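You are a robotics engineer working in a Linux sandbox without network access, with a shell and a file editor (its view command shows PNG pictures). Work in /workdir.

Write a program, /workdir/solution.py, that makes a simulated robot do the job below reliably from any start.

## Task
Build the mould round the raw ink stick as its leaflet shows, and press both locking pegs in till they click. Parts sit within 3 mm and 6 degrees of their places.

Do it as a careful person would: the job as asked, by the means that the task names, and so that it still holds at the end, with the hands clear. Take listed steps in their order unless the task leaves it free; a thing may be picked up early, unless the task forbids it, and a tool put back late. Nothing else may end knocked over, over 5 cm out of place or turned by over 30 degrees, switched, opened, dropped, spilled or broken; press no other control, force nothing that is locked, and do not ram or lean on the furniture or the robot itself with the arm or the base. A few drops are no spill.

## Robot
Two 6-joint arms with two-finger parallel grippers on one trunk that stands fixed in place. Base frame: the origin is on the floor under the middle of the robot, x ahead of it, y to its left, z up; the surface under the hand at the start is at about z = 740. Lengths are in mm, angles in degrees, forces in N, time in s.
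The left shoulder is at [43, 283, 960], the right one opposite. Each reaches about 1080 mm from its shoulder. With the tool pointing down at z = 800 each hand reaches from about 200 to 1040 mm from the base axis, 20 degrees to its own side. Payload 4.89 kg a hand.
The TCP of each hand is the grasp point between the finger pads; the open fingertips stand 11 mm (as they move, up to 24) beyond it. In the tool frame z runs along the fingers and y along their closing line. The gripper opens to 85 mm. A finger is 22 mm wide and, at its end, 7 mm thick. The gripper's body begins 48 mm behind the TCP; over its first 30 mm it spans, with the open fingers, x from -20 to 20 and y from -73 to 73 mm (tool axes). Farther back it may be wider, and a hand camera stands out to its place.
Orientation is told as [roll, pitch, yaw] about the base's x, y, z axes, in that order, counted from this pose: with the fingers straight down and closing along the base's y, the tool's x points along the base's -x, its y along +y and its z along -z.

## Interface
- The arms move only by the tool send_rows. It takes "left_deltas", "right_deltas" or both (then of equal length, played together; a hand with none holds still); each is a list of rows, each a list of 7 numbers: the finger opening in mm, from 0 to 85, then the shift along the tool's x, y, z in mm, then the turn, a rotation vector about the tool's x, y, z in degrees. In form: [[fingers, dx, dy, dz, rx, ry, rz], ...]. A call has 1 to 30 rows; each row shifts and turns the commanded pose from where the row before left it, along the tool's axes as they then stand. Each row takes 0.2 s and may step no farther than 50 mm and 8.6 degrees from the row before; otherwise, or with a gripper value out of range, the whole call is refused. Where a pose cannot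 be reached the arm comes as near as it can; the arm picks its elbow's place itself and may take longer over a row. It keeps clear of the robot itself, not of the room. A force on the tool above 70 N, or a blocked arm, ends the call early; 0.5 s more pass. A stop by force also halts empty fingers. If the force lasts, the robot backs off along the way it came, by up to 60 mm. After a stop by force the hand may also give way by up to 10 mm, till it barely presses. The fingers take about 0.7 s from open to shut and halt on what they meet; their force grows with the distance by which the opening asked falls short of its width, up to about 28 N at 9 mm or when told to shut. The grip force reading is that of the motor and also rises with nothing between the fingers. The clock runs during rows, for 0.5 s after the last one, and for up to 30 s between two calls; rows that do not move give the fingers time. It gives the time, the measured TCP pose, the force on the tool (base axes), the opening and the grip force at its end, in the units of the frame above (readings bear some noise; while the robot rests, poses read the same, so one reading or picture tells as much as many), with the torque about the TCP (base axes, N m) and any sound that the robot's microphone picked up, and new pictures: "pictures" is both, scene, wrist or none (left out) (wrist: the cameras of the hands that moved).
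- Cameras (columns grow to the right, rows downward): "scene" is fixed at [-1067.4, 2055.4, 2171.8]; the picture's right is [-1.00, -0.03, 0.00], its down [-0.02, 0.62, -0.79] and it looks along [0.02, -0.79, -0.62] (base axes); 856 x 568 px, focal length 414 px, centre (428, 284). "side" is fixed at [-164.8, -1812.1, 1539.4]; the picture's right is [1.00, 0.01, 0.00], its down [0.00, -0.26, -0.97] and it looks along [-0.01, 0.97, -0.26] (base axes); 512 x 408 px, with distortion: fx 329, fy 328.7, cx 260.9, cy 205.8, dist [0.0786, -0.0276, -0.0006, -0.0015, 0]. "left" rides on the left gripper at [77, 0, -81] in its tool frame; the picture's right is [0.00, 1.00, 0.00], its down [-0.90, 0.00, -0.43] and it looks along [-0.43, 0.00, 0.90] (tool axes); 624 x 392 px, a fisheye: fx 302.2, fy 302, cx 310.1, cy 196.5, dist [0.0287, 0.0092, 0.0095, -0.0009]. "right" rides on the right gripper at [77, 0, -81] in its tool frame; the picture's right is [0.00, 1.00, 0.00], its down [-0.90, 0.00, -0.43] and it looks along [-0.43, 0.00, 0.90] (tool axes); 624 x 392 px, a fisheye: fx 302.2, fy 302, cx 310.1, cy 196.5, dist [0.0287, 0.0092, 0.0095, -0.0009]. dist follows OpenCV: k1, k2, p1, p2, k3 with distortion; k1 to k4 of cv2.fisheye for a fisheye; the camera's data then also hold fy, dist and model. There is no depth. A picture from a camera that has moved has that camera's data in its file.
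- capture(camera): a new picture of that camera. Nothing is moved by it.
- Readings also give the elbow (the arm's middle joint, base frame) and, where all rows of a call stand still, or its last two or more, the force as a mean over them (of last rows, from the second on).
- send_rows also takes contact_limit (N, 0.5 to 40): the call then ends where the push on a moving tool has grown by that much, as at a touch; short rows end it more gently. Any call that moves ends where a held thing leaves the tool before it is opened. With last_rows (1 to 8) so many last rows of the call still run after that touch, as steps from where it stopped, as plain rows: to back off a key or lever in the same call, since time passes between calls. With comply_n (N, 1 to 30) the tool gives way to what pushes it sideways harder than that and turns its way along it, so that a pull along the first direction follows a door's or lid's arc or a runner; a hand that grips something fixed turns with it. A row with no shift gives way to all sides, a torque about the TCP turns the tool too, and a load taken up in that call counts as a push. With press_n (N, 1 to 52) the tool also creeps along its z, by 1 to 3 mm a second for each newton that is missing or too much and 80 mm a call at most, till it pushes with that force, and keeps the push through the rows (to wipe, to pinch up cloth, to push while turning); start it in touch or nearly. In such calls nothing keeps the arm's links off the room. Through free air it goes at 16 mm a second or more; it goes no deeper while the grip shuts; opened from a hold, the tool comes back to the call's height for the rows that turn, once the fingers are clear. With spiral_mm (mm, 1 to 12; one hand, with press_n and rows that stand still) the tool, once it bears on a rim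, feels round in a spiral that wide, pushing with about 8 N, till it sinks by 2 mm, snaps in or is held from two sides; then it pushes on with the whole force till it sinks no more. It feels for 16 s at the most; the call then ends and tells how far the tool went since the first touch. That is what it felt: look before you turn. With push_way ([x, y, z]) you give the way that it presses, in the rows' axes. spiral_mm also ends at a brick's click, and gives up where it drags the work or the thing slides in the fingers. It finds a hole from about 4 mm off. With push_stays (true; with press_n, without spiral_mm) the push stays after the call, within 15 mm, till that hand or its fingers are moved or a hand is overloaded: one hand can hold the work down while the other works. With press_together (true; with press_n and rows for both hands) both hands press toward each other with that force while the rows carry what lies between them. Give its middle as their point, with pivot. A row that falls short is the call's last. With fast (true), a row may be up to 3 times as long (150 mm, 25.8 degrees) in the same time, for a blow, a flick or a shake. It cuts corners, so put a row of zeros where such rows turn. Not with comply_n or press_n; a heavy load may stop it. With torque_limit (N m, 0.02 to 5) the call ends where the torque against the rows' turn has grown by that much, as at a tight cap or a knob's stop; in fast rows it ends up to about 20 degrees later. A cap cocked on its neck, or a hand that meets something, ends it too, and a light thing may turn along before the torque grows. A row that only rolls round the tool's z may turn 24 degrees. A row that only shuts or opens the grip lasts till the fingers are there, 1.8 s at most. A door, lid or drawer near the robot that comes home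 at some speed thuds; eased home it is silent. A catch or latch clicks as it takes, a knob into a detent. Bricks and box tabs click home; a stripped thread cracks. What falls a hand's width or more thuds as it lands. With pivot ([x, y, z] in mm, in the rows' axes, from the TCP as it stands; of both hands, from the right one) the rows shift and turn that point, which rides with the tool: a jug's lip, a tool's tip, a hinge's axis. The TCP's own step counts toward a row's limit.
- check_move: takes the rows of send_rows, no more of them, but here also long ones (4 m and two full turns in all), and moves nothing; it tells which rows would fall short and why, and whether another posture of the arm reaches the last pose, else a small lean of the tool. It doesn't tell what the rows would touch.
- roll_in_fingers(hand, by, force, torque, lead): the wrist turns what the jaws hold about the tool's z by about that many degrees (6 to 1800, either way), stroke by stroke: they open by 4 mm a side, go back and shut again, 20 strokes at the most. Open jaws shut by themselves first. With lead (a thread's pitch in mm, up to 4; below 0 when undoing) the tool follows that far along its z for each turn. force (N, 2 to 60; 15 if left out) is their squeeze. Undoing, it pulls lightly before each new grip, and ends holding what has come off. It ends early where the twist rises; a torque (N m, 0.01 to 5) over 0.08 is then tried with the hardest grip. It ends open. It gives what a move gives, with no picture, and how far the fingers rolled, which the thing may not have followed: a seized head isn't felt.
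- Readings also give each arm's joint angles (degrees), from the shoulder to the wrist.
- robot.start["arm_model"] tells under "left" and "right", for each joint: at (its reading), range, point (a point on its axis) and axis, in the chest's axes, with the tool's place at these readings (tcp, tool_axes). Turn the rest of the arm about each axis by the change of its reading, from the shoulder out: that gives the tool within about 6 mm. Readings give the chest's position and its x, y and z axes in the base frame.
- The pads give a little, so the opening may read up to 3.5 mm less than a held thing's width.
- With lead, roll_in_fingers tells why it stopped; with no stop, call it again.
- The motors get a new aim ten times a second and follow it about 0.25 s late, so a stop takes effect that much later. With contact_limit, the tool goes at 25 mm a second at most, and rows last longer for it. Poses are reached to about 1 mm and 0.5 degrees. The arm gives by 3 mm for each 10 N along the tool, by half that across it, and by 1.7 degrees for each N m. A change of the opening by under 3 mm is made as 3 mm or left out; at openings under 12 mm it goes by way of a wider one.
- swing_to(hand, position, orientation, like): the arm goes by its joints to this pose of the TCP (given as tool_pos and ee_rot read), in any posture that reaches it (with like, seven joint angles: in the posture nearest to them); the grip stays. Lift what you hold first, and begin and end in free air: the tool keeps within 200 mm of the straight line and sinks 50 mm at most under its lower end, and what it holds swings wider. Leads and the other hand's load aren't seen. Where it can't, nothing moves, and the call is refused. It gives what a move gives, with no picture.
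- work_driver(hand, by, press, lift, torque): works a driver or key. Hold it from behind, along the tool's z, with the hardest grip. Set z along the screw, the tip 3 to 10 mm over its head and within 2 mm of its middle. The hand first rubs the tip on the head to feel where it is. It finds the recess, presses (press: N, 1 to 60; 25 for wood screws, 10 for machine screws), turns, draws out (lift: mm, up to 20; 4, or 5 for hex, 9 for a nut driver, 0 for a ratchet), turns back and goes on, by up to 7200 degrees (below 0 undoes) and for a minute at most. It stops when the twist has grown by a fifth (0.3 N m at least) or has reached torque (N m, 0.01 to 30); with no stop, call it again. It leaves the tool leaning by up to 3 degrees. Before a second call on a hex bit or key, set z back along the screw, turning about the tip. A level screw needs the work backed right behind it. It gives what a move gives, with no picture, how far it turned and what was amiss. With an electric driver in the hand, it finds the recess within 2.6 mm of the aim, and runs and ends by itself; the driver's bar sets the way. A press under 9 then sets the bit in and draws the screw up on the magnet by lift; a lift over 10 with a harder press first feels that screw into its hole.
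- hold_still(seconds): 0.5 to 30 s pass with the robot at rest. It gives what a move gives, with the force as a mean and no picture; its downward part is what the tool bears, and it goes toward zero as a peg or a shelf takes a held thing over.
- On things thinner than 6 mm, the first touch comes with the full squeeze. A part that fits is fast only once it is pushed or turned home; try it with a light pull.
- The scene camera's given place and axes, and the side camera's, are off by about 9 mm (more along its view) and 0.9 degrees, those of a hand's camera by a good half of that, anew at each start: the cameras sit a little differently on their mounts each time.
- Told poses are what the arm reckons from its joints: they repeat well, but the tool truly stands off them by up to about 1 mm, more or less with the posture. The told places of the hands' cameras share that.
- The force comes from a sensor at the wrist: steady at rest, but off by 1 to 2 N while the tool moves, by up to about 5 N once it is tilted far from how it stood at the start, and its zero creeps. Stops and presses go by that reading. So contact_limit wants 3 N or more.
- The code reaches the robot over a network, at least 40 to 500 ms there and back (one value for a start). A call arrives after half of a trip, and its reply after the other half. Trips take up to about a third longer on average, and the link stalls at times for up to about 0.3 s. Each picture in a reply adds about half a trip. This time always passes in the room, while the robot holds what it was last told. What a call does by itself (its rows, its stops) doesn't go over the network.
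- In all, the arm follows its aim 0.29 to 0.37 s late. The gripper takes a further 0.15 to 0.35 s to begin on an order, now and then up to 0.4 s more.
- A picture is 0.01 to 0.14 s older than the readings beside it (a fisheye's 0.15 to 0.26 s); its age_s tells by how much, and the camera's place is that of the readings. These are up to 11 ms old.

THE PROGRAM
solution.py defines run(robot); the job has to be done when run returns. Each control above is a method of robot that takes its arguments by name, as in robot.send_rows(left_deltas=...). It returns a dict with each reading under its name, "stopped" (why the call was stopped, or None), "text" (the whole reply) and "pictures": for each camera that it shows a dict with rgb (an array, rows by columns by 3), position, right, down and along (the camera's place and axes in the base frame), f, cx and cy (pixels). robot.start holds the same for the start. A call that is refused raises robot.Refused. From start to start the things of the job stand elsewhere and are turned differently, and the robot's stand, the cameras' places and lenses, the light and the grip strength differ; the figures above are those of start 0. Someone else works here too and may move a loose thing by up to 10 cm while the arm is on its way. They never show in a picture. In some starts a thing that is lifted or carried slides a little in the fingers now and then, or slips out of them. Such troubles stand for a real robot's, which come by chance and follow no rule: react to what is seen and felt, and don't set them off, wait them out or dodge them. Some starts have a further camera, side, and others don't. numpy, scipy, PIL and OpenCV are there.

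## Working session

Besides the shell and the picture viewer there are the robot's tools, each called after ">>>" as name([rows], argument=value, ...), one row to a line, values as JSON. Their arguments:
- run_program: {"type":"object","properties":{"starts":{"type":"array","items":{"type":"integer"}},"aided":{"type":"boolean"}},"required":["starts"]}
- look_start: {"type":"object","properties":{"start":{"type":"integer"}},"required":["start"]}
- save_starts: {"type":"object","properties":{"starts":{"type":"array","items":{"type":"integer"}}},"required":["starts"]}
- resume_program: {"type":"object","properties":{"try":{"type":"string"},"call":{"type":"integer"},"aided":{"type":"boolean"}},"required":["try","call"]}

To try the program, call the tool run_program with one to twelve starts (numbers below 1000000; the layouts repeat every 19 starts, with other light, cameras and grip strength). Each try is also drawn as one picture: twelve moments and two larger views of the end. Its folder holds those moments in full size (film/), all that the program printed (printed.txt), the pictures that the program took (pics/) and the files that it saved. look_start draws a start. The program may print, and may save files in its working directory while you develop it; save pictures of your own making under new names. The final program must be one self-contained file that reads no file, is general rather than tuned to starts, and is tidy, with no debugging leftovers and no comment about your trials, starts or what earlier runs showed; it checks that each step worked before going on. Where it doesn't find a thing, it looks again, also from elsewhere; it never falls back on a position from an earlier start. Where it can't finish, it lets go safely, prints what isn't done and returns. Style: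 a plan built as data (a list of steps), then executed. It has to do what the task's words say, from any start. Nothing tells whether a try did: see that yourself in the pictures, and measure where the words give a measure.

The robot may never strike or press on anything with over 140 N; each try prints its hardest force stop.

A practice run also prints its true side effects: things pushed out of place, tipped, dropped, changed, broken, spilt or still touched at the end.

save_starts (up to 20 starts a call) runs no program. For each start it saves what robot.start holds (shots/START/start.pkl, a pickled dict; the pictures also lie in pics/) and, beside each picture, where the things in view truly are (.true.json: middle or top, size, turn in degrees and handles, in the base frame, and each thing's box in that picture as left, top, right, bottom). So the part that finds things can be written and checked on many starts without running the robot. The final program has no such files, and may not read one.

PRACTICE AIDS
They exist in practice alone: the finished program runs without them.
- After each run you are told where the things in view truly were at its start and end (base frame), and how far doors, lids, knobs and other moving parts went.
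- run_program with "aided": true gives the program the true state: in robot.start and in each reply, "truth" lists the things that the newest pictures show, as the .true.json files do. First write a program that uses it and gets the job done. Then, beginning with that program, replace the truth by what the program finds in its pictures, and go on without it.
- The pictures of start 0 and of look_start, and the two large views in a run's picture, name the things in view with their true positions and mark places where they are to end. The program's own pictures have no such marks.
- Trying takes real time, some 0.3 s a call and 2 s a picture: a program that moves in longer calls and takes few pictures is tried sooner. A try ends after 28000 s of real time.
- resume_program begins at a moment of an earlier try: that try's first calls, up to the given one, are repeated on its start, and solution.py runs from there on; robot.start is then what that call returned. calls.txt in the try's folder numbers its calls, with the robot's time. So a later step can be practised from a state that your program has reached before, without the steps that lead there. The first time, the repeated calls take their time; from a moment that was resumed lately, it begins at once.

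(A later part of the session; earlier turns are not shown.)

```bash
cd /workdir && cat src/2_vision.py
```

```text
# ---------------------------------------------------------------- vision

# Colours as log(R/G), log(G/B) and log brightness, relative to the table: lit from above, then shaded.
COLOURS = {
    "table": [(0.0, 0.0, 0.0), (0.03, 0.02, -0.35), (0.03, 0.0, -0.75), (0.13, 0.14, -0.05),
              (0.13, 0.14, -0.35)],
    "white": [(0.13, 0.09, 0.35)],
    "paper": [(0.13, 0.09, 0.35), (0.13, 0.12, 0.05), (0.13, 0.14, -0.35)],
    "black": [(0.16, 0.11, -0.8), (0.16, 0.11, -1.3)],
    "pale": [(0.29, 0.38, 0.12), (0.35, 0.45, -0.55)],
    "copper": [(0.43, 0.40, -0.13), (0.48, 0.44, -0.75)],
    "brown": [(0.40, 0.31, -0.46), (0.42, 0.33, -1.15)],
    "yellow": [(0.28, 0.71, 0.0), (0.30, 0.85, -0.7)],
    "red": [(0.78, 0.19, -0.3), (0.88, 0.14, -1.1)],
    "blue": [(-0.12, -0.26, -0.3), (-0.14, -0.30, -0.8)],
}
COLOUR_SCALE = np.array([1.0, 1.0, 0.35])
GRID, GRID_CORNER = 2.0, (420, -540)


def table_grid(height, half_width=-GRID_CORNER[1]):
    x, y = np.meshgrid(np.arange(GRID_CORNER[0], 1000, GRID), np.arange(-half_width, half_width, GRID), indexing="ij")
    return np.dstack([x, y, np.full(x.shape, height)])


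def sample(image, pixels, mode=cv2.INTER_LINEAR):
    """The image's values at a two-dimensional array of pixel places; 0 outside."""
    return cv2.remap(image, pixels.astype(np.float32), None, mode)


class View:
    """A picture of a hand camera, with the hand's pose and the correction of the camera's mount."""

    def __init__(self, picture, hand, opening, mount):
        self.hand, self.opening = hand, opening
        self.focal = np.array([picture["f"], picture["fy"]], float)
        self.centre = np.array([picture["cx"], picture["cy"]], float)
        self.lens = np.array(picture["dist"], float)
        axes = np.column_stack([picture["right"], picture["down"], picture["along"]])
        self.told = frame(picture["position"], Rotation.from_matrix(axes).as_euler("xyz", degrees=True))
        self.image = cv2.GaussianBlur(picture["rgb"].astype(np.float32), (0, 0), 0.6) + 4
        self.remount(mount)
        self.image *= 150 / self.table_colour()
        logs = np.log(cv2.GaussianBlur(self.image, (0, 0), 0.6) / 150)
        red, green, blue = np.moveaxis(logs, 2, 0)
        tone = np.dstack([red - green, green - blue, logs.mean(2)]) * COLOUR_SCALE
        shades = [(name, i, shade) for name, row in COLOURS.items() for i, shade in enumerate(row)]
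        misfit = np.array([((tone - shade * COLOUR_SCALE) ** 2).sum(2) for _, _, shade in shades], np.float32)
        like = np.exp((misfit.min(0) - misfit) / 0.006)
        self.lit = {name: like[k].astype(np.float16) for k, (name, i, _) in enumerate(shades) if i == 0}
        self.any_shade = {name: like[[n == name for n, _, _ in shades]].max(0).astype(np.float16)
                          for name in COLOURS}

    def remount(self, mount):
        self.camera = self.told @ mount
        self.eye = self.camera[:3, 3]
        height, width = self.image.shape[:2]
        covered = np.ones((height, width), np.uint8)
        covered[3:-3, 3:-3] = 0
        for size, centre in finger_boxes(self.opening):
            pixels = self.project(apply(self.hand, box_skin(size, centre, 10)))
            cv2.fillConvexPoly(covered, cv2.convexHull(pixels.round().astype(np.int32)), 1)
        self.clear = 1 - cv2.dilate(covered, np.ones((5, 5), np.uint8))

    def table_colour(self):
        pixels = self.project(table_grid(TABLE, 380)[15::2, ::2]).reshape(-1, 2)
        pixels = np.unique(pixels[self.shows(pixels)].round().astype(int), axis=0)
        colours = self.image[pixels[:, 1], pixels[:, 0]] if len(pixels) > 300 else self.image[self.clear > 0]
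        blueness = np.log(colours[:, 2] / colours[:, 0])
        bluish = colours[np.abs(blueness - np.percentile(blueness, 88)) < 0.07]
        return np.median(bluish[bluish.sum(1) >= np.median(bluish.sum(1))], axis=0)

    def pixels(self, points):
        """Pixel places of points given in the camera's frame."""
        radius = np.hypot(points[..., 0], points[..., 1]) + 1e-9
        angle = np.arctan2(radius, points[..., 2])
        bent = angle * np.polyval([*self.lens[::-1], 1], np.minimum(angle, 1.5) ** 2)
        return points[..., :2] * (bent / radius)[..., None] * self.focal + self.centre

    def project(self, points):
        return self.pixels(apply(inv(self.camera), points))

    def shows(self, pixels):
        height, width = self.clear.shape
        columns, rows = np.moveaxis(pixels.round().astype(int), -1, 0)
        return self.clear[rows.clip(0, height - 1), columns.clip(0, width - 1)] > 0

    def likeness(self, colour, pixels, lit=False):
        """How like the colour the picture is at these places, from 0 to 1; 0 where it is covered."""
        layer = (self.lit if lit else self.any_shade)[colour].astype(np.float32) * self.clear
        return sample(layer, pixels.reshape(-1, *pixels.shape[-2:])).reshape(pixels.shape[:-1])

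    def unhidden(self, points, others):
        seen = np.ones(len(points), bool)
        for other in others:
            back = inv(other.pose)
            seen &= ~other.kind.shape.hides(apply(back, points), apply(back, self.eye))
        return seen

    def edges(self, shape, pose, others):
        """The shape's edge points in sight, their pixels, the edges' normals there, and their share."""
        index = shape.outline(apply(inv(pose), self.eye))
        total = max(1, len(index))
        points = apply(pose, shape.points[index])
        index = index[self.shows(self.project(points)) & self.unhidden(points, others)]
        points = shape.points[index]
        pixels = self.project(apply(pose, points))
        along = self.project(apply(pose, points + 0.1 * shape.tangents[index])) - pixels
        normals = along[:, ::-1] * (1, -1) / (norm(along, axis=1, keepdims=True) + 1e-9)
        return points, pixels, normals, len(index) / total

    def nearest_edges(self, pixels, normals, reach):
        """Offset along each normal to the strongest edge within reach, and that edge's strength."""
        if not len(pixels):
            return np.zeros(0), np.zeros(0)
        half = int(np.ceil(2 * reach)) + 3
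        steps = np.arange(-half, half + 1) / 2
        lines = pixels[:, None] + steps[:, None] * normals[:, None]
        along = (normals[:, ::-1] * (1, -1))[:, None]
        profile = sum(sample(self.image, lines + side * along, cv2.INTER_CUBIC) for side in (-1, 0, 1)) / 3
        slope = norm(profile[:, 2:] - profile[:, :-2], axis=2)
        before, here, after, steps = slope[:, :-2], slope[:, 1:-1], slope[:, 2:], steps[2:-2]
        merit = here * np.exp(-0.5 * (steps / reach) ** 2) * (here >= np.maximum(before, after))
        rows, best = np.arange(len(pixels)), merit.argmax(1)
        a, b, c = before[rows, best], here[rows, best], after[rows, best]
        offset = steps[best] + np.clip(0.25 * (a - c) / (a - 2 * b + c - 1e-6), -0.25, 0.25)
        return offset, b * (merit.max(1) > 0)

    def scale(self, pose):
        """Pixels for each mm at a pose."""
        return self.focal[0] / norm(pose[:3, 3] - self.eye)


def fit_edges(views, shape, poses_at, start, spread, reaches, others=(), begin=None):
    """Adjusts the unknowns till the shape's edges lie on those of the pictures.

    poses_at(unknowns) gives the shape's pose in each camera's frame; spread tells how far each
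    unknown may be expected to lie from start; reaches are the widths of the searches in mm.
    """
    unknowns, spread = np.array(start if begin is None else begin, float), np.array(spread, float)
    for reach in reaches:
        matches = []
        for view, pose in zip(views, poses_at(unknowns)):
            pose = view.camera @ pose
            width = max(1.5, reach * view.scale(pose))
            points, pixels, normals, _ = view.edges(shape, pose, others)
            offset, strength = view.nearest_edges(pixels, normals, width)
            matches.append((points, pixels + offset[:, None] * normals, normals,
                            np.clip(strength / 30, 0, 1) * (strength > 6), np.full(len(points), width / 3)))
        trust, tolerance = (np.concatenate([match[k] for match in matches]) for k in (3, 4))

        def misses(values):
            return np.concatenate([((view.pixels(apply(pose, points)) - found) * normals).sum(1)
                                   for view, pose, (points, found, normals, _, _)
                                   in zip(views, poses_at(values), matches)])

        miss = misses(unknowns)
        slopes = np.column_stack([(misses(unknowns + 0.01 * step) - miss) / 0.01
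                                  for step in np.eye(len(unknowns))])
        change = np.zeros(len(unknowns))
        for slack in (3, 2, 1, 1):
            weight = trust / (1 + ((miss + slopes @ change) / (slack * tolerance)) ** 2)
            change = -np.linalg.solve(slopes.T * weight @ slopes + np.diag(spread ** -2),
                                      slopes.T * weight @ miss + (unknowns - start) / spread ** 2)
        unknowns += change
    return unknowns


def fit_pose(views, kind, guess, spread, reaches, others=(), axes=np.eye(3)):
    """The pose near the guess that fits best; spread is along and about the given axes."""
    pivot = np.eye(4)
    pivot[:3, :3], pivot[:3, 3] = axes, guess[:3, 3]
    rest, backs = inv(pivot) @ guess, [inv(view.camera) for view in views]

    def pose_at(values):
        return pivot @ frame(values[:3], values[3:]) @ rest

    return pose_at(fit_edges(views, kind.shape, lambda values: [back @ pose_at(values) for back in backs],
                             np.zeros(6), spread, reaches, others))


def face_marks(kind, attitude):
    """Points on and just outside a thing's upper face, and the colours of the former.

    They are given from its middle, for the thing resting in this attitude, with its height.
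    """
    size = np.abs(attitude[:3, :3]) @ kind.size
    if kind is PEG and size[2] < 30:
        inside = [(x, y) for x in (-17, -12, -7) for y in (-5, 0, 5)] + [(x, 0) for x in range(0, 20, 3)]
        outside = [(x, y) for x in (-17, -9) for y in (-15, 15)] + [(-27, 0), (2, 8), (2, -8)]
        colours, top = ["blue"] * 9 + ["yellow"] * 7, 2.0
    else:
        skin = box_skin((size[0] + 9, size[1] + 9, 0), (0, 0, 0), 7)[:, :2]
        outside = np.unique(skin[(np.abs(skin) > size[:2] / 2 + 4).any(1)], axis=0)
        inside = list(itertools.product(*(np.linspace(2.5 - s / 2, s / 2 - 2.5, int(np.clip(s / 8, 4, 12)))
                                          for s in size[:2])))
        colours, top = [kind.colour] * len(inside), 0.0 if kind is BASE else size[2] / 2
    inside, outside = (np.c_[points, np.full(len(points), top)] for points in (inside, outside))
    return inside, outside, np.array(colours), size[2] if kind is BASE else size[2] / 2


def agreement(view, kind, pose, others=()):
    """How well the picture bears out a pose: the shares of edges found, of colour, and in sight."""
    _, pixels, normals, in_sight = view.edges(kind.shape, pose, others)
    if len(pixels) < 12:
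        return 0.0, 0.0, 0.0
    offset, strength = view.nearest_edges(pixels, normals, max(2.0, 1.2 * view.scale(pose)))
    found = np.mean((np.abs(offset) < max(0.9, 0.6 * view.scale(pose))) & (strength > 8))
    points, colours = surface_marks(kind, apply(inv(pose), view.eye))
    points = apply(pose, points)
    pixels = view.project(points)
    seen = view.shows(pixels) & view.unhidden(points, others)
    like = np.zeros(len(points))
    for colour in set(colours):
        like[colours == colour] = view.likeness(colour, pixels[colours == colour])
    return found, like[seen].mean() if seen.any() else 0.0, in_sight


def surface_marks(kind, eye):
    """Points on the faces that are turned to the eye (in the thing's frame), and their colours."""
    if kind is PEG:
        across = np.r_[0, eye[1:]] / (norm(eye[1:]) + 1e-9)
        along = np.r_[np.linspace(-18, -6, 7), np.linspace(4, 19, 7)]
        points = np.outer(along, (1, 0, 0)) + np.outer(np.where(along < 0, 9.5, 3.8), across)
        return points, np.where(along < 0, "blue", "yellow")
    size = np.array(kind.size, float)
    centre = np.array([0, 0, -size[2] / 2 * (kind is BASE)])
    facing = np.abs(eye - centre) / norm(eye - centre) * size.prod() / size
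    faces = []
    for axis in np.nonzero(facing > 0.5 * facing.max())[0]:
        normal = np.eye(3)[axis] * np.sign((eye - centre)[axis])
        faces.append(box_skin((size - 5) * (normal == 0), centre + normal * size / 2, 6))
    points = np.vstack(faces)
    return points, np.full(len(points), kind.colour)


def spot(view, kind, floor=TABLE, others=(), attitude=np.eye(4)):
    """The patches of a thing's colour and outline in the picture, as roughly placed things."""
    inside, outside, colours, height = face_marks(kind, attitude)
    grid = table_grid(floor + height + inside[0, 2])
    pixels = view.project(grid)
    margin = int(max(kind.size) / 2 / GRID) + 12
    layers = {colour: np.pad(view.likeness(colour, pixels, lit=kind is not PEG), margin)
              for colour in set(colours)}
    body = cv2.blur(sum(layers.values()), (5, 5))[margin:-margin, margin:-margin]
    cells = np.argwhere(body > 0.4)
    cells = cells[view.unhidden(grid[cells[:, 0], cells[:, 1]], others)]
    if len(cells) > 4000:
        cells = cells[(cells % 2 == 0).all(1)]
    if not len(cells):
        return []

    def cover(colour, marks, yaw):
        offsets = (apply(frame(rpy=(0, 0, yaw)), marks)[:, :2] / GRID).round().astype(int)
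        spots = cells[:, None] + margin + offsets
        return layers[colour][spots[..., 0], spots[..., 1]].mean(1)

    yaws = range(0, 360 if kind is PEG else 180, 4 if kind.size[0] > 90 else 9)
    scores = np.array([np.mean([cover(colour, inside[colours == colour], yaw) for colour in layers], axis=0)
                       - cover(kind.colour, outside, yaw) for yaw in yaws])
    places = grid[cells[:, 0], cells[:, 1]] - (0, 0, inside[0, 2])
    best, things = scores.max(0), []
    while best.max() > 0.35 and len(things) < kind.count + 3:
        k = best.argmax()
        things.append(Thing(kind, frame(places[k], (0, 0, yaws[scores[:, k].argmax()])) @ attitude, best[k]))
        best[things[-1].distance(places) < 3] = 0
    return things


def spot_leaflets(views):
    """The standing leaflets, each known by its foot: a long line with paper behind it and the table before it."""
    grid, foot = table_grid(TABLE, 1000), 0
    for view in views:
        pixels = view.project(grid)
        paper, table = view.likeness("paper", pixels), view.likeness("table", pixels)
        foot = np.maximum(foot, paper * np.roll(table * (1 - paper), 5, axis=0))
    yaws, scores, half = range(80, 101), [], int(LEAFLET.size[0] / 2 / GRID)
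    for yaw in yaws:
        rise = round(half / np.tan(np.radians(yaw)))
        line = cv2.line(np.zeros((41, 2 * half + 1), np.float32), (0, 20 - rise), (2 * half, 20 + rise), 1)
        scores.append(cv2.filter2D(foot, -1, line / line.sum(), borderType=cv2.BORDER_CONSTANT))
    scores, leaflets = np.array(scores), []
    while scores.max() > 0.55:
        turn, row, column = np.unravel_index(scores.argmax(), scores.shape)
        leaflets.append(Thing(LEAFLET, frame(grid[row, column], (0, 0, yaws[turn])), scores.max()))
        scores[:, max(0, row - 25):, max(0, column - 2 * half):column + 2 * half] = 0
    return leaflets


ON_TABLE = (5, 5, 0.3, 0.1, 0.1, 6)


def measure(view, kind, guess, others=(), spread=ON_TABLE, reaches=(4, 3, 2, 1, 0.5, 0.5)):
    """The thing near the guess, scored by how well the picture bears it out."""
    pose = fit_pose([view], kind, guess, spread, reaches, others)
    found, colour, in_sight = agreement(view, kind, pose, others)
    return Thing(kind, pose, found * min(1.0, colour / 0.6) * min(1.0, in_sight / 0.6))


def detect(view, kind, floor=TABLE, others=(), attitude=np.eye(4)):
    return [measure(view, kind, rough.pose, others) for rough in spot(view, kind, floor, others, attitude)]


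def distinct(things):
    """The best scored things that do not run into each other."""
    kept = []
    for thing in sorted(things, key=lambda thing: -thing.score):
        if all(thing.gap(other) > -3 for other in kept):
            kept.append(thing)
    return kept


def slide_onto_edges(view, kind, guess, shifts, others=()):
    """Of the poses guess @ shift, the one whose edges lie on the most contrast."""
    points, _, normals, _ = view.edges(kind.shape, guess, others)
    if not len(points):
        return guess
    soft = cv2.GaussianBlur(view.image, (0, 0), 1.2)
    poses = inv(view.camera) @ guess @ np.array(shifts)
    pixels = view.pixels(points @ poses[:, :3, :3].transpose(0, 2, 1) + poses[:, None, :3, 3])
    contrast = norm(sample(soft, pixels + 1.5 * normals) - sample(soft, pixels - 1.5 * normals), axis=2)
    return guess @ shifts[(np.minimum(contrast, 40) * view.shows(pixels)).sum(1).argmax()]


def sight_base(view):
    """The base as a camera sees it whose mount is not known yet."""
    shifts = [frame((u, v, z), (0, 0, yaw)) for u, v, z, yaw
              in itertools.product(range(-40, 41, 4), range(-12, 13, 3), (-12, 0, 12), range(-6, 7, 2))]
    found = [Thing(BASE, np.eye(4), 0)]
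    for base in spot(view, BASE)[:2]:
        for _ in range(2):
            base = measure(view, BASE, slide_onto_edges(view, BASE, base.pose, shifts), spread=(10, 10, 15, 1, 1, 4))
            found.append(base)
    return max(found, key=lambda thing: thing.score)


def calibrate(views, sightings):
    """The camera's mount and the base's pose that fit all views of the base at once."""
    first = sightings[0]
    sightings = [min((pose, pose @ frame(rpy=(0, 0, 180))), key=lambda pose: askew(pose, first))
                 for pose in sightings]
    corners = [apply(inv(view.camera) @ pose, BASE.shape.corners) for view, pose in zip(views, sightings)]
    backs = [inv(view.told) for view in views]
    start = np.r_[np.zeros(6), first[:2, 3], TABLE + PLATE[2], 0, 0, angles(first)[2]]
    spread = np.array((8, 8, 12, 1, 1, 1, 15, 15, 0.5, 0.1, 0.1, 4))

    def poses_at(values):
        return [inv(posed(values[:6])) @ back @ posed(values[6:]) for back in backs]

    def misses(values):
        return np.concatenate([(values - start) / spread] + [
            (apply(pose, BASE.shape.corners) - seen).ravel() / 3 for pose, seen in zip(poses_at(values), corners)])

    rough = least_squares(misses, start, loss="cauchy").x
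    values = fit_edges(views, BASE.shape, poses_at, start, spread, (3, 2, 1, 0.5, 0.5), begin=rough)
    return posed(values[:6]), posed(values[6:])


def colour_volume(views, colour, cells, others):
    """For each cell of a grid in space, how well the views agree that it has this colour."""
    likes, seen = [], []
    for view in views:
        layer = view.any_shade[colour].astype(np.float32)
        for other in others:
            if other.kind.colour == colour:
                outline = view.project(apply(other.pose, other.kind.shape.points)).round().astype(np.int32)
                cv2.fillConvexPoly(layer, cv2.convexHull(outline), 0.4)
        pixels = view.project(cells)
        seen.append(view.shows(pixels))
        likes.append(sample(layer, pixels.reshape(-1, *pixels.shape[-2:])).reshape(cells.shape[:-1]) * seen[-1])
    likes, seen = np.array(likes), np.array(seen)
    likely = np.sort(likes, axis=0)[-2] > 0.3
    points, likes, seen = cells[likely], likes[:, likely], seen[:, likely]
    seen &= [view.unhidden(points, others) for view in views]
    free = np.all([other.distance(points) > 0 for other in others], axis=0)
    volume = np.zeros(cells.shape[:-1], np.float32)
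    volume[likely] = free * ((likes * seen).sum(0) / np.maximum(seen.sum(0), 2)) ** 2
    return volume


def fill_volume(views, kind, centre, others, pitch=3.0, reach=150, count=600):
    """Poses of a thing that fill the cells of its colour around centre, the best first."""
    corner = np.r_[centre[:2] - reach, TABLE - pitch]
    cells = corner + pitch * np.moveaxis(np.indices(np.r_[2 * reach, 2 * reach, 110] // int(pitch)), 0, -1)
    if kind is PEG:
        marks = [("blue", box_skin((10, 10, 10), (-12, 0, 0), 5), 0.6),
                 ("yellow", np.outer(range(0, 20, 3), (1, 0, 0)), 0.4),
                 ("blue", box_skin((26, 28, 28), (-13, 0, 0), 9), -0.5)]
    else:
        marks = [(kind.colour, box_skin(np.subtract(kind.size, 5), 0, 9), 1.0),
                 (kind.colour, box_skin(np.add(kind.size, 8), 0, 12), -0.7)]
    volumes = {colour: np.pad(colour_volume(views, colour, cells[1:-1, 1:-1, 1:-1], others), 1)
               for colour in {mark[0] for mark in marks}}
    weights = cv2.blur(volumes[kind.colour], (4, 4)).ravel().astype(float) ** 4
    if weights.max() < 0.005:
        return []

    def merit(places, turns):
        total = 0
        for colour, points, weight in marks:
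            spots = points @ turns.as_matrix().transpose(0, 2, 1) + places[:, None]
            index = ((spots - corner) / pitch).round().astype(int).clip(0, np.subtract(cells.shape[:3], 1))
            total += weight * volumes[colour][index[..., 0], index[..., 1], index[..., 2]].mean(1)
        return total

    dice = np.random.default_rng(0)
    places = cells.reshape(-1, 3)[dice.choice(len(weights), count, p=weights / weights.sum())]
    turns = Rotation.from_euler("xyz", dice.normal(size=(count, 3)) * (300, 20, 300), degrees=True)
    merits = merit(places, turns)
    for stride in np.geomspace(1, 0.1, 80):
        shift = turns.apply(dice.normal(size=(count, 3)) * np.add(kind.size, 30) / 9 * stride)
        twist = dice.normal(size=(count, 3)) * np.array([1, 25 / kind.size[0], 25 / kind.size[0]]) * 0.7 * stride
        trial = merit(places + shift, turns * Rotation.from_rotvec(twist))
        better = (trial > merits)[:, None]
        places, turns = places + shift * better, turns * Rotation.from_rotvec(twist * better)
        merits = np.maximum(merits, trial)
    return [frame(places[k], turns[k].as_euler("xyz", degrees=True)) for k in np.argsort(-merits) if merits[k] > 0.15]


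def levelled(pose):
    """The pose turned the least so that one of its axes stands upright."""
    up = pose[:3, np.abs(pose[2, :3]).argmax()]
    turn = Rotation.align_vectors([(0, 0, np.sign(up[2]))], [up])[0]
    return frame(pose[:3, 3], turn.as_euler("xyz", degrees=True)) @ moved(pose, -pose[:3, 3])


def measure_freely(views, kind, guess, others, reaches=(4, 2, 1)):
    """The thing near the guess, in any attitude, scored by how well all the views bear it out."""
    pose = fit_pose(views, kind, guess, (6, 6, 6, 12, 12, 12), reaches, others)
    found, colour, in_sight = np.array([agreement(view, kind, pose, others) for view in views]).T
    score = (found * np.minimum(1, colour / 0.6)) @ in_sight / max(in_sight.sum(), 0.4 * len(views))
    solid = kind.shape.points[kind.shape.points[:, 0] < -4] if kind is PEG else kind.shape.points
    depth = -clearance(others, apply(pose, solid))
    return Thing(kind, pose, score - 0.1 * max(0, depth - 1.5))


def is_turned_over(views, die, others):
    """Whether the die's carving is on the face that its pose takes for the plain one."""
    evidence = 0.0
    for view in views:
        way = apply(inv(die.pose), view.eye)
        facing = way[2] / norm(way)
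        points = apply(die.pose, box_skin((36, 14, 0), (0, 0, 6 * np.sign(facing)), 1))
        pixels = view.project(points)
        seen = view.shows(pixels) & view.unhidden(points, others)
        if abs(facing) > 0.25 and seen.mean() > 0.3:
            brightness = sample(view.image, pixels[None, seen])[0].sum(1)
            evidence += facing * min(brightness.std() / brightness.mean() - 0.055, 0.055)
    return evidence < 0


def locate(views, kind, centre, others, guesses=()):
    """The thing of this kind that lies near centre, however it has fallen; its score tells how surely."""
    others = [other for other in others if norm(other.pose[:2, 3] - centre[:2]) < 200 + other.kind.shape.radius]
    roughs = []
    for pose in fill_volume(views, kind, centre, others):
        if len(roughs) < 4 and all(apart(pose, other) > 5 or abs(pose[:3, 0] @ other[:3, 0]) < 0.98 for other in roughs):
            roughs.append(pose)
    turns = [frame(rpy=(roll, pitch, 0)) for roll in ((0,) if kind is PEG else (0, 45, 90, 135))
             for pitch in ((0, 90) if kind is END else (0,))]
    guesses = [*guesses, *(guess for pose in roughs for turn in turns for guess in (pose @ turn, levelled(pose @ turn)))]
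    found = sorted((measure_freely(views, kind, guess, others) for guess in guesses), key=lambda thing: -thing.score)
    found = [measure_freely(views, kind, thing.pose, others, (2, 1, 0.5, 0.5)) for thing in found[:4]]
    thing = max(found, key=lambda thing: thing.score, default=Thing(kind, np.eye(4), 0))
    if kind is DIE and is_turned_over(views, thing, others):
        thing.pose = thing.pose @ ATTITUDES[1]
    return thing
```

```bash
cd /workdir && cat src/3_arm.py
```

```text
# ---------------------------------------------------------------- the arms

TO_TOOL = np.array([-1.0, 1.0, -1.0])
READING_NOISE = np.diag([0.4] * 3 + [0.14] * 3) ** 2    # how far the hand rests from the commanded pose


def between(start, goal, step, turn):
    """Evenly spaced waypoints after start, up to goal."""
    count = np.ceil(max(norm(goal[:3] - start[:3]) / step, norm(goal[3:] - start[3:]) / turn, 1))
    return list(np.linspace(start, goal, int(count) + 1)[1:])


class Chain:
    """The joints of an arm, to tell which poses it reaches and how easily."""

    def __init__(self, model, chest, home):
        moving = norm(model["axis"], axis=1) > 0.5
        self.points = np.array(model["point"])[moving] + chest
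        self.axes = np.array(model["axis"])[moving]
        self.room = (np.array(model["range"]) - np.array(model["at"])[:, None])[moving]
        self.home = home

    def forward(self, turns):
        """The hand's pose, and the joints' points and axes, after these turns from the home posture."""
        pose, points, axes = np.eye(4), [], []
        for point, axis, turn in zip(self.points, self.axes, turns):
            points.append(apply(pose, point))
            axes.append(pose[:3, :3] @ axis)
            joint = np.eye(4)
            joint[:3, :3] = cv2.Rodrigues(axis * turn)[0]
            joint[:3, 3] = point - joint[:3, :3] @ point
            pose = pose @ joint
        return pose @ posed(self.home), np.array(points), np.array(axes)

    def reach(self, pose):
        """Degrees left to the nearest joint limit at a pose (below 0 if out of reach), and the wrist's joints."""
        turns, waypoint = np.zeros(len(self.axes)), self.waypoint(pose)
        for goal in between(self.home, waypoint, 150, 35) + [waypoint] * 5:
            goal = posed(goal)
            pose, points, axes = self.forward(turns)
            miss = np.r_[goal[:3, 3] - pose[:3, 3], 200 * np.radians(turn_of(goal @ inv(pose)))]
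            slopes = np.hstack([np.cross(axes, pose[:3, 3] - points), 200 * axes])
            turns += np.linalg.solve(slopes @ slopes.T + 100 * np.eye(len(turns)), slopes @ miss)
        turns = np.degrees(turns)
        wrist_bend = np.degrees(np.arccos(min(1, abs(axes[-1] @ axes[-3]))))
        play = min((turns - self.room[:, 0]).min(), (self.room[:, 1] - turns).min(), wrist_bend - 15)
        return play if norm(miss) < 1 else -1, np.vstack([points[-3:-1], points[-1] + 100 * pose[:3, 2]])

    def waypoint(self, pose):
        """The waypoint of a pose, its yaw wound the way that the wrist can turn."""
        numbers = spelled(pose)
        bearing = np.degrees(np.arctan2(*(pose[:3, 3] - self.points[0])[1::-1]))
        numbers[5] = (numbers[5] - bearing + 180) % 360 + bearing - 180
        return numbers


class Arm:
    """An arm with its camera. Rows add up on the commanded pose; aim is the estimate of that pose."""

    def __init__(self, robot, side):
        self.robot, self.side, self.reply, self.heard = robot, side, robot.start, ""
        self.sign = 1 if side == "left" else -1
        self.aim, self.doubt, self.asked = self.reading(), READING_NOISE.copy(), OPEN
        self.chain = Chain(robot.start["arm_model"][side], robot.start["chest position"], self.reading())
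        self.mount = np.eye(4)    # correction of the camera's told place
        self.base = None    # the base's pose as this arm reckons it
        self.held = None    # the thing in the fingers, with its pose in the hand's frame
        self.span = 0.0    # the opening with which it was taken

    def reading(self):
        return np.r_[self.reply[f"{self.side}_tool_pos"], self.reply[f"{self.side}_ee_rot"]].astype(float)

    @property
    def pose(self):
        return posed(self.reading())

    @property
    def opening(self):
        return self.reply[f"{self.side}_opening"]

    @property
    def load(self):
        """The held thing in the base frame."""
        return Thing(self.held.kind, self.pose @ self.held.pose)

    @property
    def has_lost_hold(self):
        return self.held is not None and self.opening < self.span - 4

    def waypoint(self, pose):
        """The waypoint of a pose, with the yaw nearest to the present one."""
        numbers = spelled(pose)
        numbers[5] += 360 * round((self.aim[5] - numbers[5]) / 360)
        return numbers

    def send(self, waypoints, **options):
        """Sends one row for each waypoint; returns why the arm stopped early, or None."""
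        self.heard = ""
        for first in range(0, len(waypoints), 30):
            path = [self.aim] + waypoints[first:first + 30]
            steps = [inv(posed(a)) @ posed(b) for a, b in zip(path, path[1:])]
            rows = [[self.asked, *(step[:3, 3] * TO_TOOL), *(turn_of(step) * TO_TOOL)] for step in steps]
            self.reply = self.robot.send_rows(**{f"{self.side}_deltas": np.round(rows, 4).tolist()},
                                              pictures="none", **options)
            self.heard += self.reply["text"]
            self.aim = path[-1]
            if self.reply["stopped"]:
                self.aim = self.chain.waypoint(self.pose)
                self.doubt = READING_NOISE + np.diag([0, 0, 25, 0, 0, 0])
            if self.has_lost_hold:
                raise Setback(f"the {self.held.kind.name} slipped from the fingers")
            if self.reply["stopped"]:
                return self.reply["stopped"]
            lever = np.eye(6)
            lever[:3, 3:] = np.cross(np.radians(path[-1][:3] - path[0][:3]), np.eye(3))
            self.doubt = lever @ self.doubt @ lever.T + READING_NOISE * np.diag([0.1] * 3 + [0.005] * 3)
        return None

    def follow(self, waypoints, step=35.0):
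        """Moves through waypoints in free air, comes to rest, and corrects the aim by the reading."""
        path = [self.aim]
        for waypoint in waypoints:
            path += between(path[-1], waypoint, step, 8)
        stop = self.send(path[1:] + path[-1:] * 4)
        if stop:
            raise Setback(f"the {self.side} arm stopped: {stop}")
        aim = posed(self.aim)
        miss = np.r_[self.pose[:3, 3] - aim[:3, 3], turn_of(self.pose @ inv(aim))]
        if miss @ inv(self.doubt + READING_NOISE) @ miss > 150:
            self.aim, self.doubt = self.chain.waypoint(self.pose), 25 * READING_NOISE
            raise Setback(f"the {self.side} arm fell short")
        gain = self.doubt @ inv(self.doubt + READING_NOISE)
        self.doubt = self.doubt - gain @ self.doubt
        shift, turn = np.split(gain @ miss, 2)
        self.aim = self.waypoint(frame(aim[:3, 3] + shift, turn) @ frame(rpy=self.aim[3:]))

    def move(self, *poses, step=35.0):
        self.follow([self.waypoint(pose) for pose in poses for _ in range(2)][:-1], step)

    def lift(self, height, step=8.0):
        self.move(raised(posed(self.aim), height), step=step)

    def approach(self, pose):
        """Comes down onto a pose, and again if the joints' dead band has left the hand aside."""
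        order = pose
        for _ in range(3):
            self.move(raised(order, 12), order, step=8)
            miss = spelled(inv(pose) @ self.pose)
            if norm(miss[:2]) < 0.5 and abs(miss[5]) < 0.25:
                break
            order = order @ inv(posed(0.7 * miss))

    def feel(self, shifts, limit, step=1.0):
        """Moves slowly through places given from the present one; tells whether it met something."""
        path = [self.aim]
        for shift in shifts:
            path += between(path[-1], self.aim + np.r_[shift, 0, 0, 0], step, 8)
        return self.send(path[1:], contact_limit=limit) is not None

    def grip(self, opening):
        self.asked = float(opening)
        self.send([self.aim] * 4)

    def look(self):
        picture = self.robot.capture(camera=self.side)["pictures"][self.side]
        return View(picture, self.pose, self.opening, self.mount)
```

```bash
cd /workdir && sed -n 1,330p src/4_task.py
```

```text
# ---------------------------------------------------------------- the plan

@dataclass(eq=False)
class Step:
    action: str    # the method of Job that does it
    name: str
    kind: Kind = None
    seat: tuple = ()    # the part's middle in the base's frame
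    way_in: tuple = ()    # the places that it passes, from the seat; the first is clear of the mould
    drop: float = 0.0    # how far over its seat the fingers have to let it go
    nudge: float = 1.0    # how far aside it is tried where it does not go in


SIDE_NAMES = {-1: "first", 1: "second"}
PLAN = [
    Step("survey", "find the base and the parts"),
    Step("fit", "lay the carved die on its pins", DIE, (0, 0, 6), [(0, 0, 15)]),
    *(Step("fit", f"set the {SIDE_NAMES[s]} end block", END, (s * 53, 0, 14), [(0, 0, 21)]) for s in SIDES),
    *(Step("fit", f"set the {SIDE_NAMES[s]} side cheek", CHEEK, (0, s * 20.9, 14),
           [(0, s * 1.6, 32), (0, s * 1.6, 24), (0, 0, 20)]) for s in SIDES),
    Step("fit", "put in the ink stick", INK, (0, 0, 18), [(0, 0, 21)], drop=12),
    Step("fit", "put in the pressing block", RED, (0, 0, 33), [(0, 0, 9)]),
    Step("fit", "lay the yoke on the posts", YOKE, (0, 0, 49), [(0, 0, 12)]),
    *(step for s in SIDES for step in (
        Step("fit", f"stick the {SIDE_NAMES[s]} peg in", PEG, (s * POST_AT, 0, 51), [(0, 0, 31)], drop=10, nudge=2.5),
        Step("press", f"press the {SIDE_NAMES[s]} peg home", PEG, (s * POST_AT, 0, 51)))),
    Step("inspect", "check the finished mould"),
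]

PATIENCE = 24    # setbacks allowed in one step
SEEN, GLIMPSED = 0.6, 0.4    # the scores from which a thing counts as seen, and as worth a closer look
EASY = 12.0    # degrees that a joint must have left
CARRY = 885.0    # the TCP's height on the way
PARKED = (380, 520, 1000)
SURVEY = [(560, 200, 1060, 0), (700, 230, 1040, 0)]    # x, y to the arm's own side, z, yaw
SEARCH = [(620, 0, 1040, 0), (640, 380, 1040, 0), (760, 100, 1040, 80), (760, 300, 1040, -80)]
# Views of a place: the hand's angles and the camera's distance.
BASE_VIEWS = [((0, 0, 0), 290), ((0, 0, 90), 200), ((0, 0, -90), 200), ((0, 0, 0), 190), ((0, -30, 0), 230),
              ((0, -25, 55), 220), ((0, -25, -55), 220)]
ROUND_VIEWS = [((0, 20, 0), 260), ((0, -15, 110), 240), ((0, -20, 30), 240), ((0, -20, -30), 240),
               ((0, -15, -110), 240)]
NUDGES = [(0, 0), (0, 0), (0, 1), (0, -1), (1, 0), (-1, 0)]


def seat_poses(step, base):
    """All poses of a part that count as sitting in its seat."""
    seat = base @ frame(step.seat, (0, 90 * (step.kind is PEG), 0))
    return [seat @ turn for turn in step.kind.symmetries]


def sits(step, pose, base):
    """Whether a part is in its seat; a peg may still stand proud of it."""
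    seat = min(seat_poses(step, base), key=lambda seat: askew(seat, pose))
    shift, proud = pose[:3, 3] - seat[:3, 3], step.drop * (step.kind is PEG)
    return norm(shift[:2]) < 2.8 and -2.5 < shift[2] < 2.5 + proud and askew(seat, pose) < 5 + proud


def carried(hand):
    return raised(hand, max(30.0, CARRY - hand[2, 3]))


def way_out(hand):
    """The most upward direction in which the fingers slide along what lies between them."""
    way = np.array([0, 0, 1]) - hand[2, 1] * hand[:3, 1]
    return way / norm(way)


def footprint(points):
    """A map of the table with 1 under the hull of these points."""
    cells = ((points[:, :2] - GRID_CORNER) / GRID).round().astype(np.int32)
    return cv2.fillConvexPoly(np.zeros(table_grid(TABLE).shape[:2], np.uint8), cv2.convexHull(cells[:, ::-1].copy()), 1)


def on_grid(layer, points):
    """A map's values under these points."""
    index = ((points[:, :2] - GRID_CORNER) / GRID).round().astype(int).clip(0, np.subtract(layer.shape, 1))
    return layer[index[:, 0], index[:, 1]]


class Job:
    """What is known of the workplace, and the skills that the plan's steps are made of."""

    def __init__(self, robot):
        self.arms = [Arm(robot, side) for side in ("left", "right")]
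        self.arm = self.arms[1]    # the arm at work; the other one is parked
        self.leaflets = []
        self.loose = []    # things that lie upright on the table
        self.fallen = []    # parts that lie in any other way
        self.missing = []    # things that are gone from where they last were
        self.seated = {}    # by step, with poses in the base's frame
        self.bare = np.zeros(table_grid(TABLE).shape[:2], np.uint8)    # a map of where the table was last seen bare
        self.outside = None    # a map of the distance from the area that the job's things took up at first
        self.target = None    # the thing that the fingers are about to take
        self.failed_grasps = []
        self.done = set()

    # ------------------------------------------------------------ moving among the things

    def mould(self, base):
        return [Thing(BASE, base)] + [Thing(part.kind, base @ part.pose) for part in self.seated.values()]

    def fixtures(self, arm):
        return self.leaflets + (self.mould(arm.base) if arm.base is not None else [])

    def things(self, arm, without=None):
        pins = [Thing(PINS, arm.base)] if arm.base is not None else []
        return [thing for thing in self.fixtures(arm) + pins + self.fallen + self.loose if thing is not without]

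    def forget(self, thing):
        self.loose, self.fallen = ([other for other in things if other is not thing]
                                   for things in (self.loose, self.fallen))

    def ease(self, arm, *poses):
        """Degrees that the arm's joints have left at these poses; below 0 where it cannot or must not go."""
        plays, wrists = zip(*map(arm.chain.reach, poses))
        return min(plays) if clearance(self.leaflets, np.vstack(wrists), 100) > 80 else -1

    def use(self, arm):
        if arm is not self.arm:
            self.park(next(other for other in self.arms if other is not arm))
            self.arm = arm

    def park(self, arm):
        self.travel(arm, frame(np.multiply(PARKED, (1, arm.sign, 1))))

    def travel(self, arm, pose):
        """Goes to a pose over what is in the way, a part as low as that allows; drawn back from the leaflets."""
        start, goal = arm.aim, arm.chain.waypoint(pose)
        if norm(goal[:2] - start[:2]) < 15 and norm(goal[3:] - start[3:]) < 15:
            return arm.follow([goal], step=15)
        skin, things, routes = gripper_skin(arm.span if arm.held else arm.asked)[::3], self.things(arm), []
        if arm.held:
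            skin = np.vstack([skin, apply(arm.held.pose, arm.held.kind.shape.points)])
        pace, floor = (25, TABLE + 18) if arm.held else (40, TABLE + 80)
        low_things = [thing for thing in things if thing.kind is not LEAFLET]
        for extra, back in itertools.product(range(0, 250, 40), (1000, 800, 720, 640, 560)):
            corners = [start, *(np.r_[min(end[0], back), end[1:]] for end in (start, goal)), goal]
            route = np.array([point for a, b in zip(corners, corners[1:]) for point in between(a, b, pace, 8)])
            for point in route:
                while clearance(low_things, apply(posed(point), skin), floor=floor + extra) < 18:
                    point[2] += 6
            route[:, 2] = maximum_filter1d(route[:, 2], 3)
            room = clearance(self.leaflets, np.vstack([apply(posed(point), skin) for point in route]))
            routes.append((room - 100 * sum(self.ease(arm, posed(point)) < 4 for point in route[::2]), route))
            if routes[-1][0] > 6:
                break
        route = best(routes)
        up = between(start, np.r_[start[:2], max(start[2], route[0][2]), start[3:]], 15, 8)
        arm.follow([*up, *route, route[-1], *between(route[-1], goal, 15, 8)], step=pace + 1)

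    # ------------------------------------------------------------ looking

    def look_from(self, arm, pose):
        self.use(arm)
        arm.asked = OPEN
        self.travel(arm, pose)
        return arm.look()

    def look_over(self, arm, x, y, z, yaw):
        return self.look_from(arm, frame((x, y * arm.sign, z), (0, 0, yaw)))

    def viewpoints(self, arm, target, ways):
        """Poses with the target in the middle of the picture, or as near to that as there is reach and room."""
        inward = (arm.chain.points[0] - target) * (1, 1, 0)
        poses = []
        for rpy, distance in ways:
            centred = frame(target, rpy) @ frame((77 - 0.43 * distance, 0, 0.9 * distance - 81))
            for shift, height in itertools.product(range(0, 100, 15), (0, 30)):
                pose = raised(moved(centred, shift * inward / norm(inward)), height)
                if (clearance(self.things(arm), apply(pose, gripper_skin(OPEN))) > 18
                        and self.ease(arm, pose) > EASY):
                    poses.append(pose)
                    break
        return poses

    def look_round(self, target):
        """Views of a place from all sides, by the arm that gets most of them."""
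        poses = {arm: self.viewpoints(arm, target, ROUND_VIEWS) for arm in self.arms}
        arm = max(self.arms, key=lambda arm: (len(poses[arm]), arm is self.arm))
        return [self.look_from(arm, pose) for pose in poses[arm]]

    def take_stock(self, arm, view):
        """Puts what a view shows of the loose things in place of what was known of that area."""
        fixed, before = self.fixtures(arm) + self.fallen, self.loose
        found = [thing for kind in LOOSE_KINDS for thing in detect(view, kind, others=fixed) if thing.score > SEEN
                 and min(other.distance([thing.pose[:3, 3]])[0] for other in fixed) > 0]
        for thing in before:
            _, colour, in_sight = agreement(view, thing.kind, thing.pose, fixed)
            if in_sight < 0.95 or colour > 0.5:
                found.append(thing if in_sight < 0.95 else Thing(thing.kind, thing.pose, SEEN))
        self.loose = distinct(found)
        self.missing += [thing for thing in before if not any(thing.is_at(other) for other in self.loose)]
        cells = table_grid(TABLE)
        pixels = view.project(cells)
        steep = view.shows(pixels) & (norm(cells - view.eye, axis=2) < 1.5 * (view.eye[2] - TABLE))
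        self.bare[steep] = view.likeness("table", pixels)[steep] > 0.5

    def calibrate_camera(self, arm, rough):
        views = [self.look_from(arm, pose) for pose in self.viewpoints(arm, rough, BASE_VIEWS)]
        sightings = {view: base.pose for view, base in zip(views, map(sight_base, views)) if base.score > 0.5}
        if len(sightings) < 3:
            raise Setback("the base was not seen well enough")
        mount, base = calibrate(list(sightings), list(sightings.values()))
        for view in sightings:
            view.remount(mount)
        if np.median([agreement(view, BASE, base)[0] for view in sightings]) < 0.6:
            raise Setback("the views of the base do not agree")
        arm.mount = mount
        arm.base = base if base[1, 0] > 0 else base @ frame(rpy=(0, 0, 180))

    def review(self, views):
        """Checks the seated parts that show; one that is found out of its seat has to be fitted again."""
        base = self.arm.base
        for step in list(self.seated):
            part = self.seated.pop(step)
            pose, others = base @ part.pose, self.things(self.arm)
            if np.mean([agreement(view, part.kind, pose, others)[2] for view in views]) > 0.3:
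                seen = measure_freely(views, part.kind, pose, others, (2, 1, 0.5))
                if seen.score < SEEN or not sits(step, seen.pose, base):
                    found = locate(views, part.kind, pose[:3, 3], others)
                    if found.score > seen.score + 0.2 and apart(found.pose, pose) > 3:
                        seen = found
                if seen.score > SEEN and not sits(step, seen.pose, base):
                    self.fallen.append(seen)
                    self.done -= {other for other in PLAN if other.seat == step.seat}
                    continue
            self.seated[step] = part

    def hunt(self, lost):
        """Seeks a missing part from all sides around where it last was, however it may have fallen."""
        kind, centre = lost.kind, np.r_[lost.pose[:2, 3], TABLE + 20]
        views = self.look_round(centre)
        self.forget(lost)
        arm, known = self.arm, self.loose
        if len(views) > 2:
            self.take_stock(arm, views[0])
            self.loose = [thing for thing in self.loose if thing.kind is not kind
                          or norm(thing.pose[:2, 3] - centre[:2]) > 130 or any(map(thing.is_at, known))]
            seats = [raised(seat_poses(step, arm.base)[0], step.drop * (kind is PEG))
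                     for step in PLAN if step.kind is kind and step.action == "fit" and step not in self.seated]
            found = locate(views, kind, centre, self.things(arm), seats)
            if found.score > GLIMPSED:
                self.note(found)
            if norm(centre - arm.base[:3, 3]) < 160:
                self.review(views)
        self.missing.remove(lost)

    def note(self, thing):
        """Lists a part as loose if it lies upright on the table, else as fallen."""
        pose = min((thing.pose @ turn for turn in thing.kind.symmetries), key=tilt)
        height = TABLE + thing.kind.size[2] / 2
        if tilt(pose) < 9 and abs(pose[2, 3] - height) < 2:
            self.loose.append(Thing(thing.kind, frame((*pose[:2, 3], height), (0, 0, angles(pose)[2])), thing.score))
        else:
            self.fallen.append(Thing(thing.kind, pose, thing.score))

    def find(self, kind, near=None):
        """The free parts of this kind; where none is known, it is sought, at last all over the table."""
        places = list(itertools.product(self.arms, SURVEY + SEARCH))
        centres = [self.arm.base] + [frame((x, y, 0)) for x in (760, 560) for y in (-330, -110, 110, 330)]
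        while True:
            fallen, loose, missing = ([thing for thing in things if thing.kind is kind]
                                      for things in (self.fallen, self.loose, self.missing))
            if fallen or loose:
                return fallen + sorted(loose, key=lambda thing: -thing.score if near is None else apart(thing.pose, near))
            if missing:
                self.hunt(missing[-1])
            elif places:
                arm, place = places.pop(0)
                self.take_stock(arm, self.look_over(arm, *place))
            elif centres:
                self.missing.append(Thing(kind, centres.pop(0)))
            else:
                raise Impasse(f"no {kind.name} was found")

    def measure_held(self, arm, view):
        """Finds how the part sits in the fingers now, where it may have slid or swung."""
        hand, kind = arm.pose, arm.held.kind
        axes, pivot = hand[:3, :3], hand @ frame((0, 0, -15))
        stayed = fit_pose([view], kind, hand @ arm.held.pose, (0.3, 0.5, 0.15, 0.2, 0.15, 0.3), (1, 0.5, 0.5), axes=axes)
        choices = [(agreement(view, kind, stayed)[0], stayed)]
        for swings, doubt in (((0,), 0.12), (range(-20, 21, 2), 0.25)):
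            slides = [inv(stayed) @ pivot @ frame((x, 0, z), (0, swing, 0)) @ inv(pivot) @ stayed
                      for x, z, swing in itertools.product(range(-10, 11), range(-10, 1), swings)]
            slid = fit_pose([view], kind, slide_onto_edges(view, kind, stayed, slides),
                            (2, 0.2, 2, 0.2, 2 if len(swings) > 1 else 0.15, 0.2), (1, 0.5, 0.5), axes=axes)
            rise = (inv(pivot) @ slid @ inv(stayed) @ pivot)[2, 3]
            choices.append((agreement(view, kind, slid)[0] - doubt - 0.1 * max(0, rise - 0.5) - 0.1 * (kind is PEG), slid))
        arm.held.pose = inv(hand) @ best(choices)

    def measure_base(self, arm, view):
        """The base's pose as the arm reckons it in its present posture."""
        others = self.mould(arm.base)[1:] + self.fallen + self.loose
        if arm.held:
            others.append(arm.load)
        return fit_pose([view], BASE, arm.base, (1, 1, 0.2, 0.05, 0.05, 0.3), (1.5, 0.8, 0.5), others)

    # ------------------------------------------------------------ picking up and putting down

    def seating(self, arm, step, held, base):
        """The easiest pose of the hand that brings a part, held like this, to its seat; or None."""
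        skin, choices = gripper_skin(step.kind.size[1] + 6), []
        for seat in seat_poses(step, base):
            hand = raised(seat, step.drop) @ inv(held)
            if tilt(hand) < (60 if step.kind is PEG else 22) and clearance(self.things(arm), apply(hand, skin)) > 0.3:
                ease = self.ease(arm, hand, carried(hand))
                nearness = askew(hand, arm.pose) < 10 and arm.held is not None
                if ease > EASY - 4 * nearness:
                    choices.append((min(ease, 45) + 100 * nearness - abs(angles(hand)[2]) / 10, hand))
        return best(choices)

    def grasp_room(self, thing, grasp):
        """The room that the gripper has at a grasp, and the opening with which it gets there."""
        hand = thing.pose @ grasp.pose
        if apply(hand, gripper_skin(grasp.width))[:, 2].min() > TABLE + 1.2:
            for margin in (9, 4.5):
                opening = min(OPEN, grasp.width + margin)
                points = apply(hand, gripper_skin(opening))
                points = np.vstack([points, points[::2] + 15 * way_out(hand)])
                room = clearance(self.things(self.arm, without=thing), points, 6)
                if room > 1 and thing.distance(points).min() > 1:
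                    return room - (9 - margin), opening
        return None, None

    def trespass(self, hand, opening):
        """How far the gripper reaches out of the job's area where it is low enough to meet other things."""
        body = apply(hand, gripper_skin(opening))
        return on_grid(self.outside, body[body[:, 2] < TABLE + 60]).max(initial=50) - 50
```

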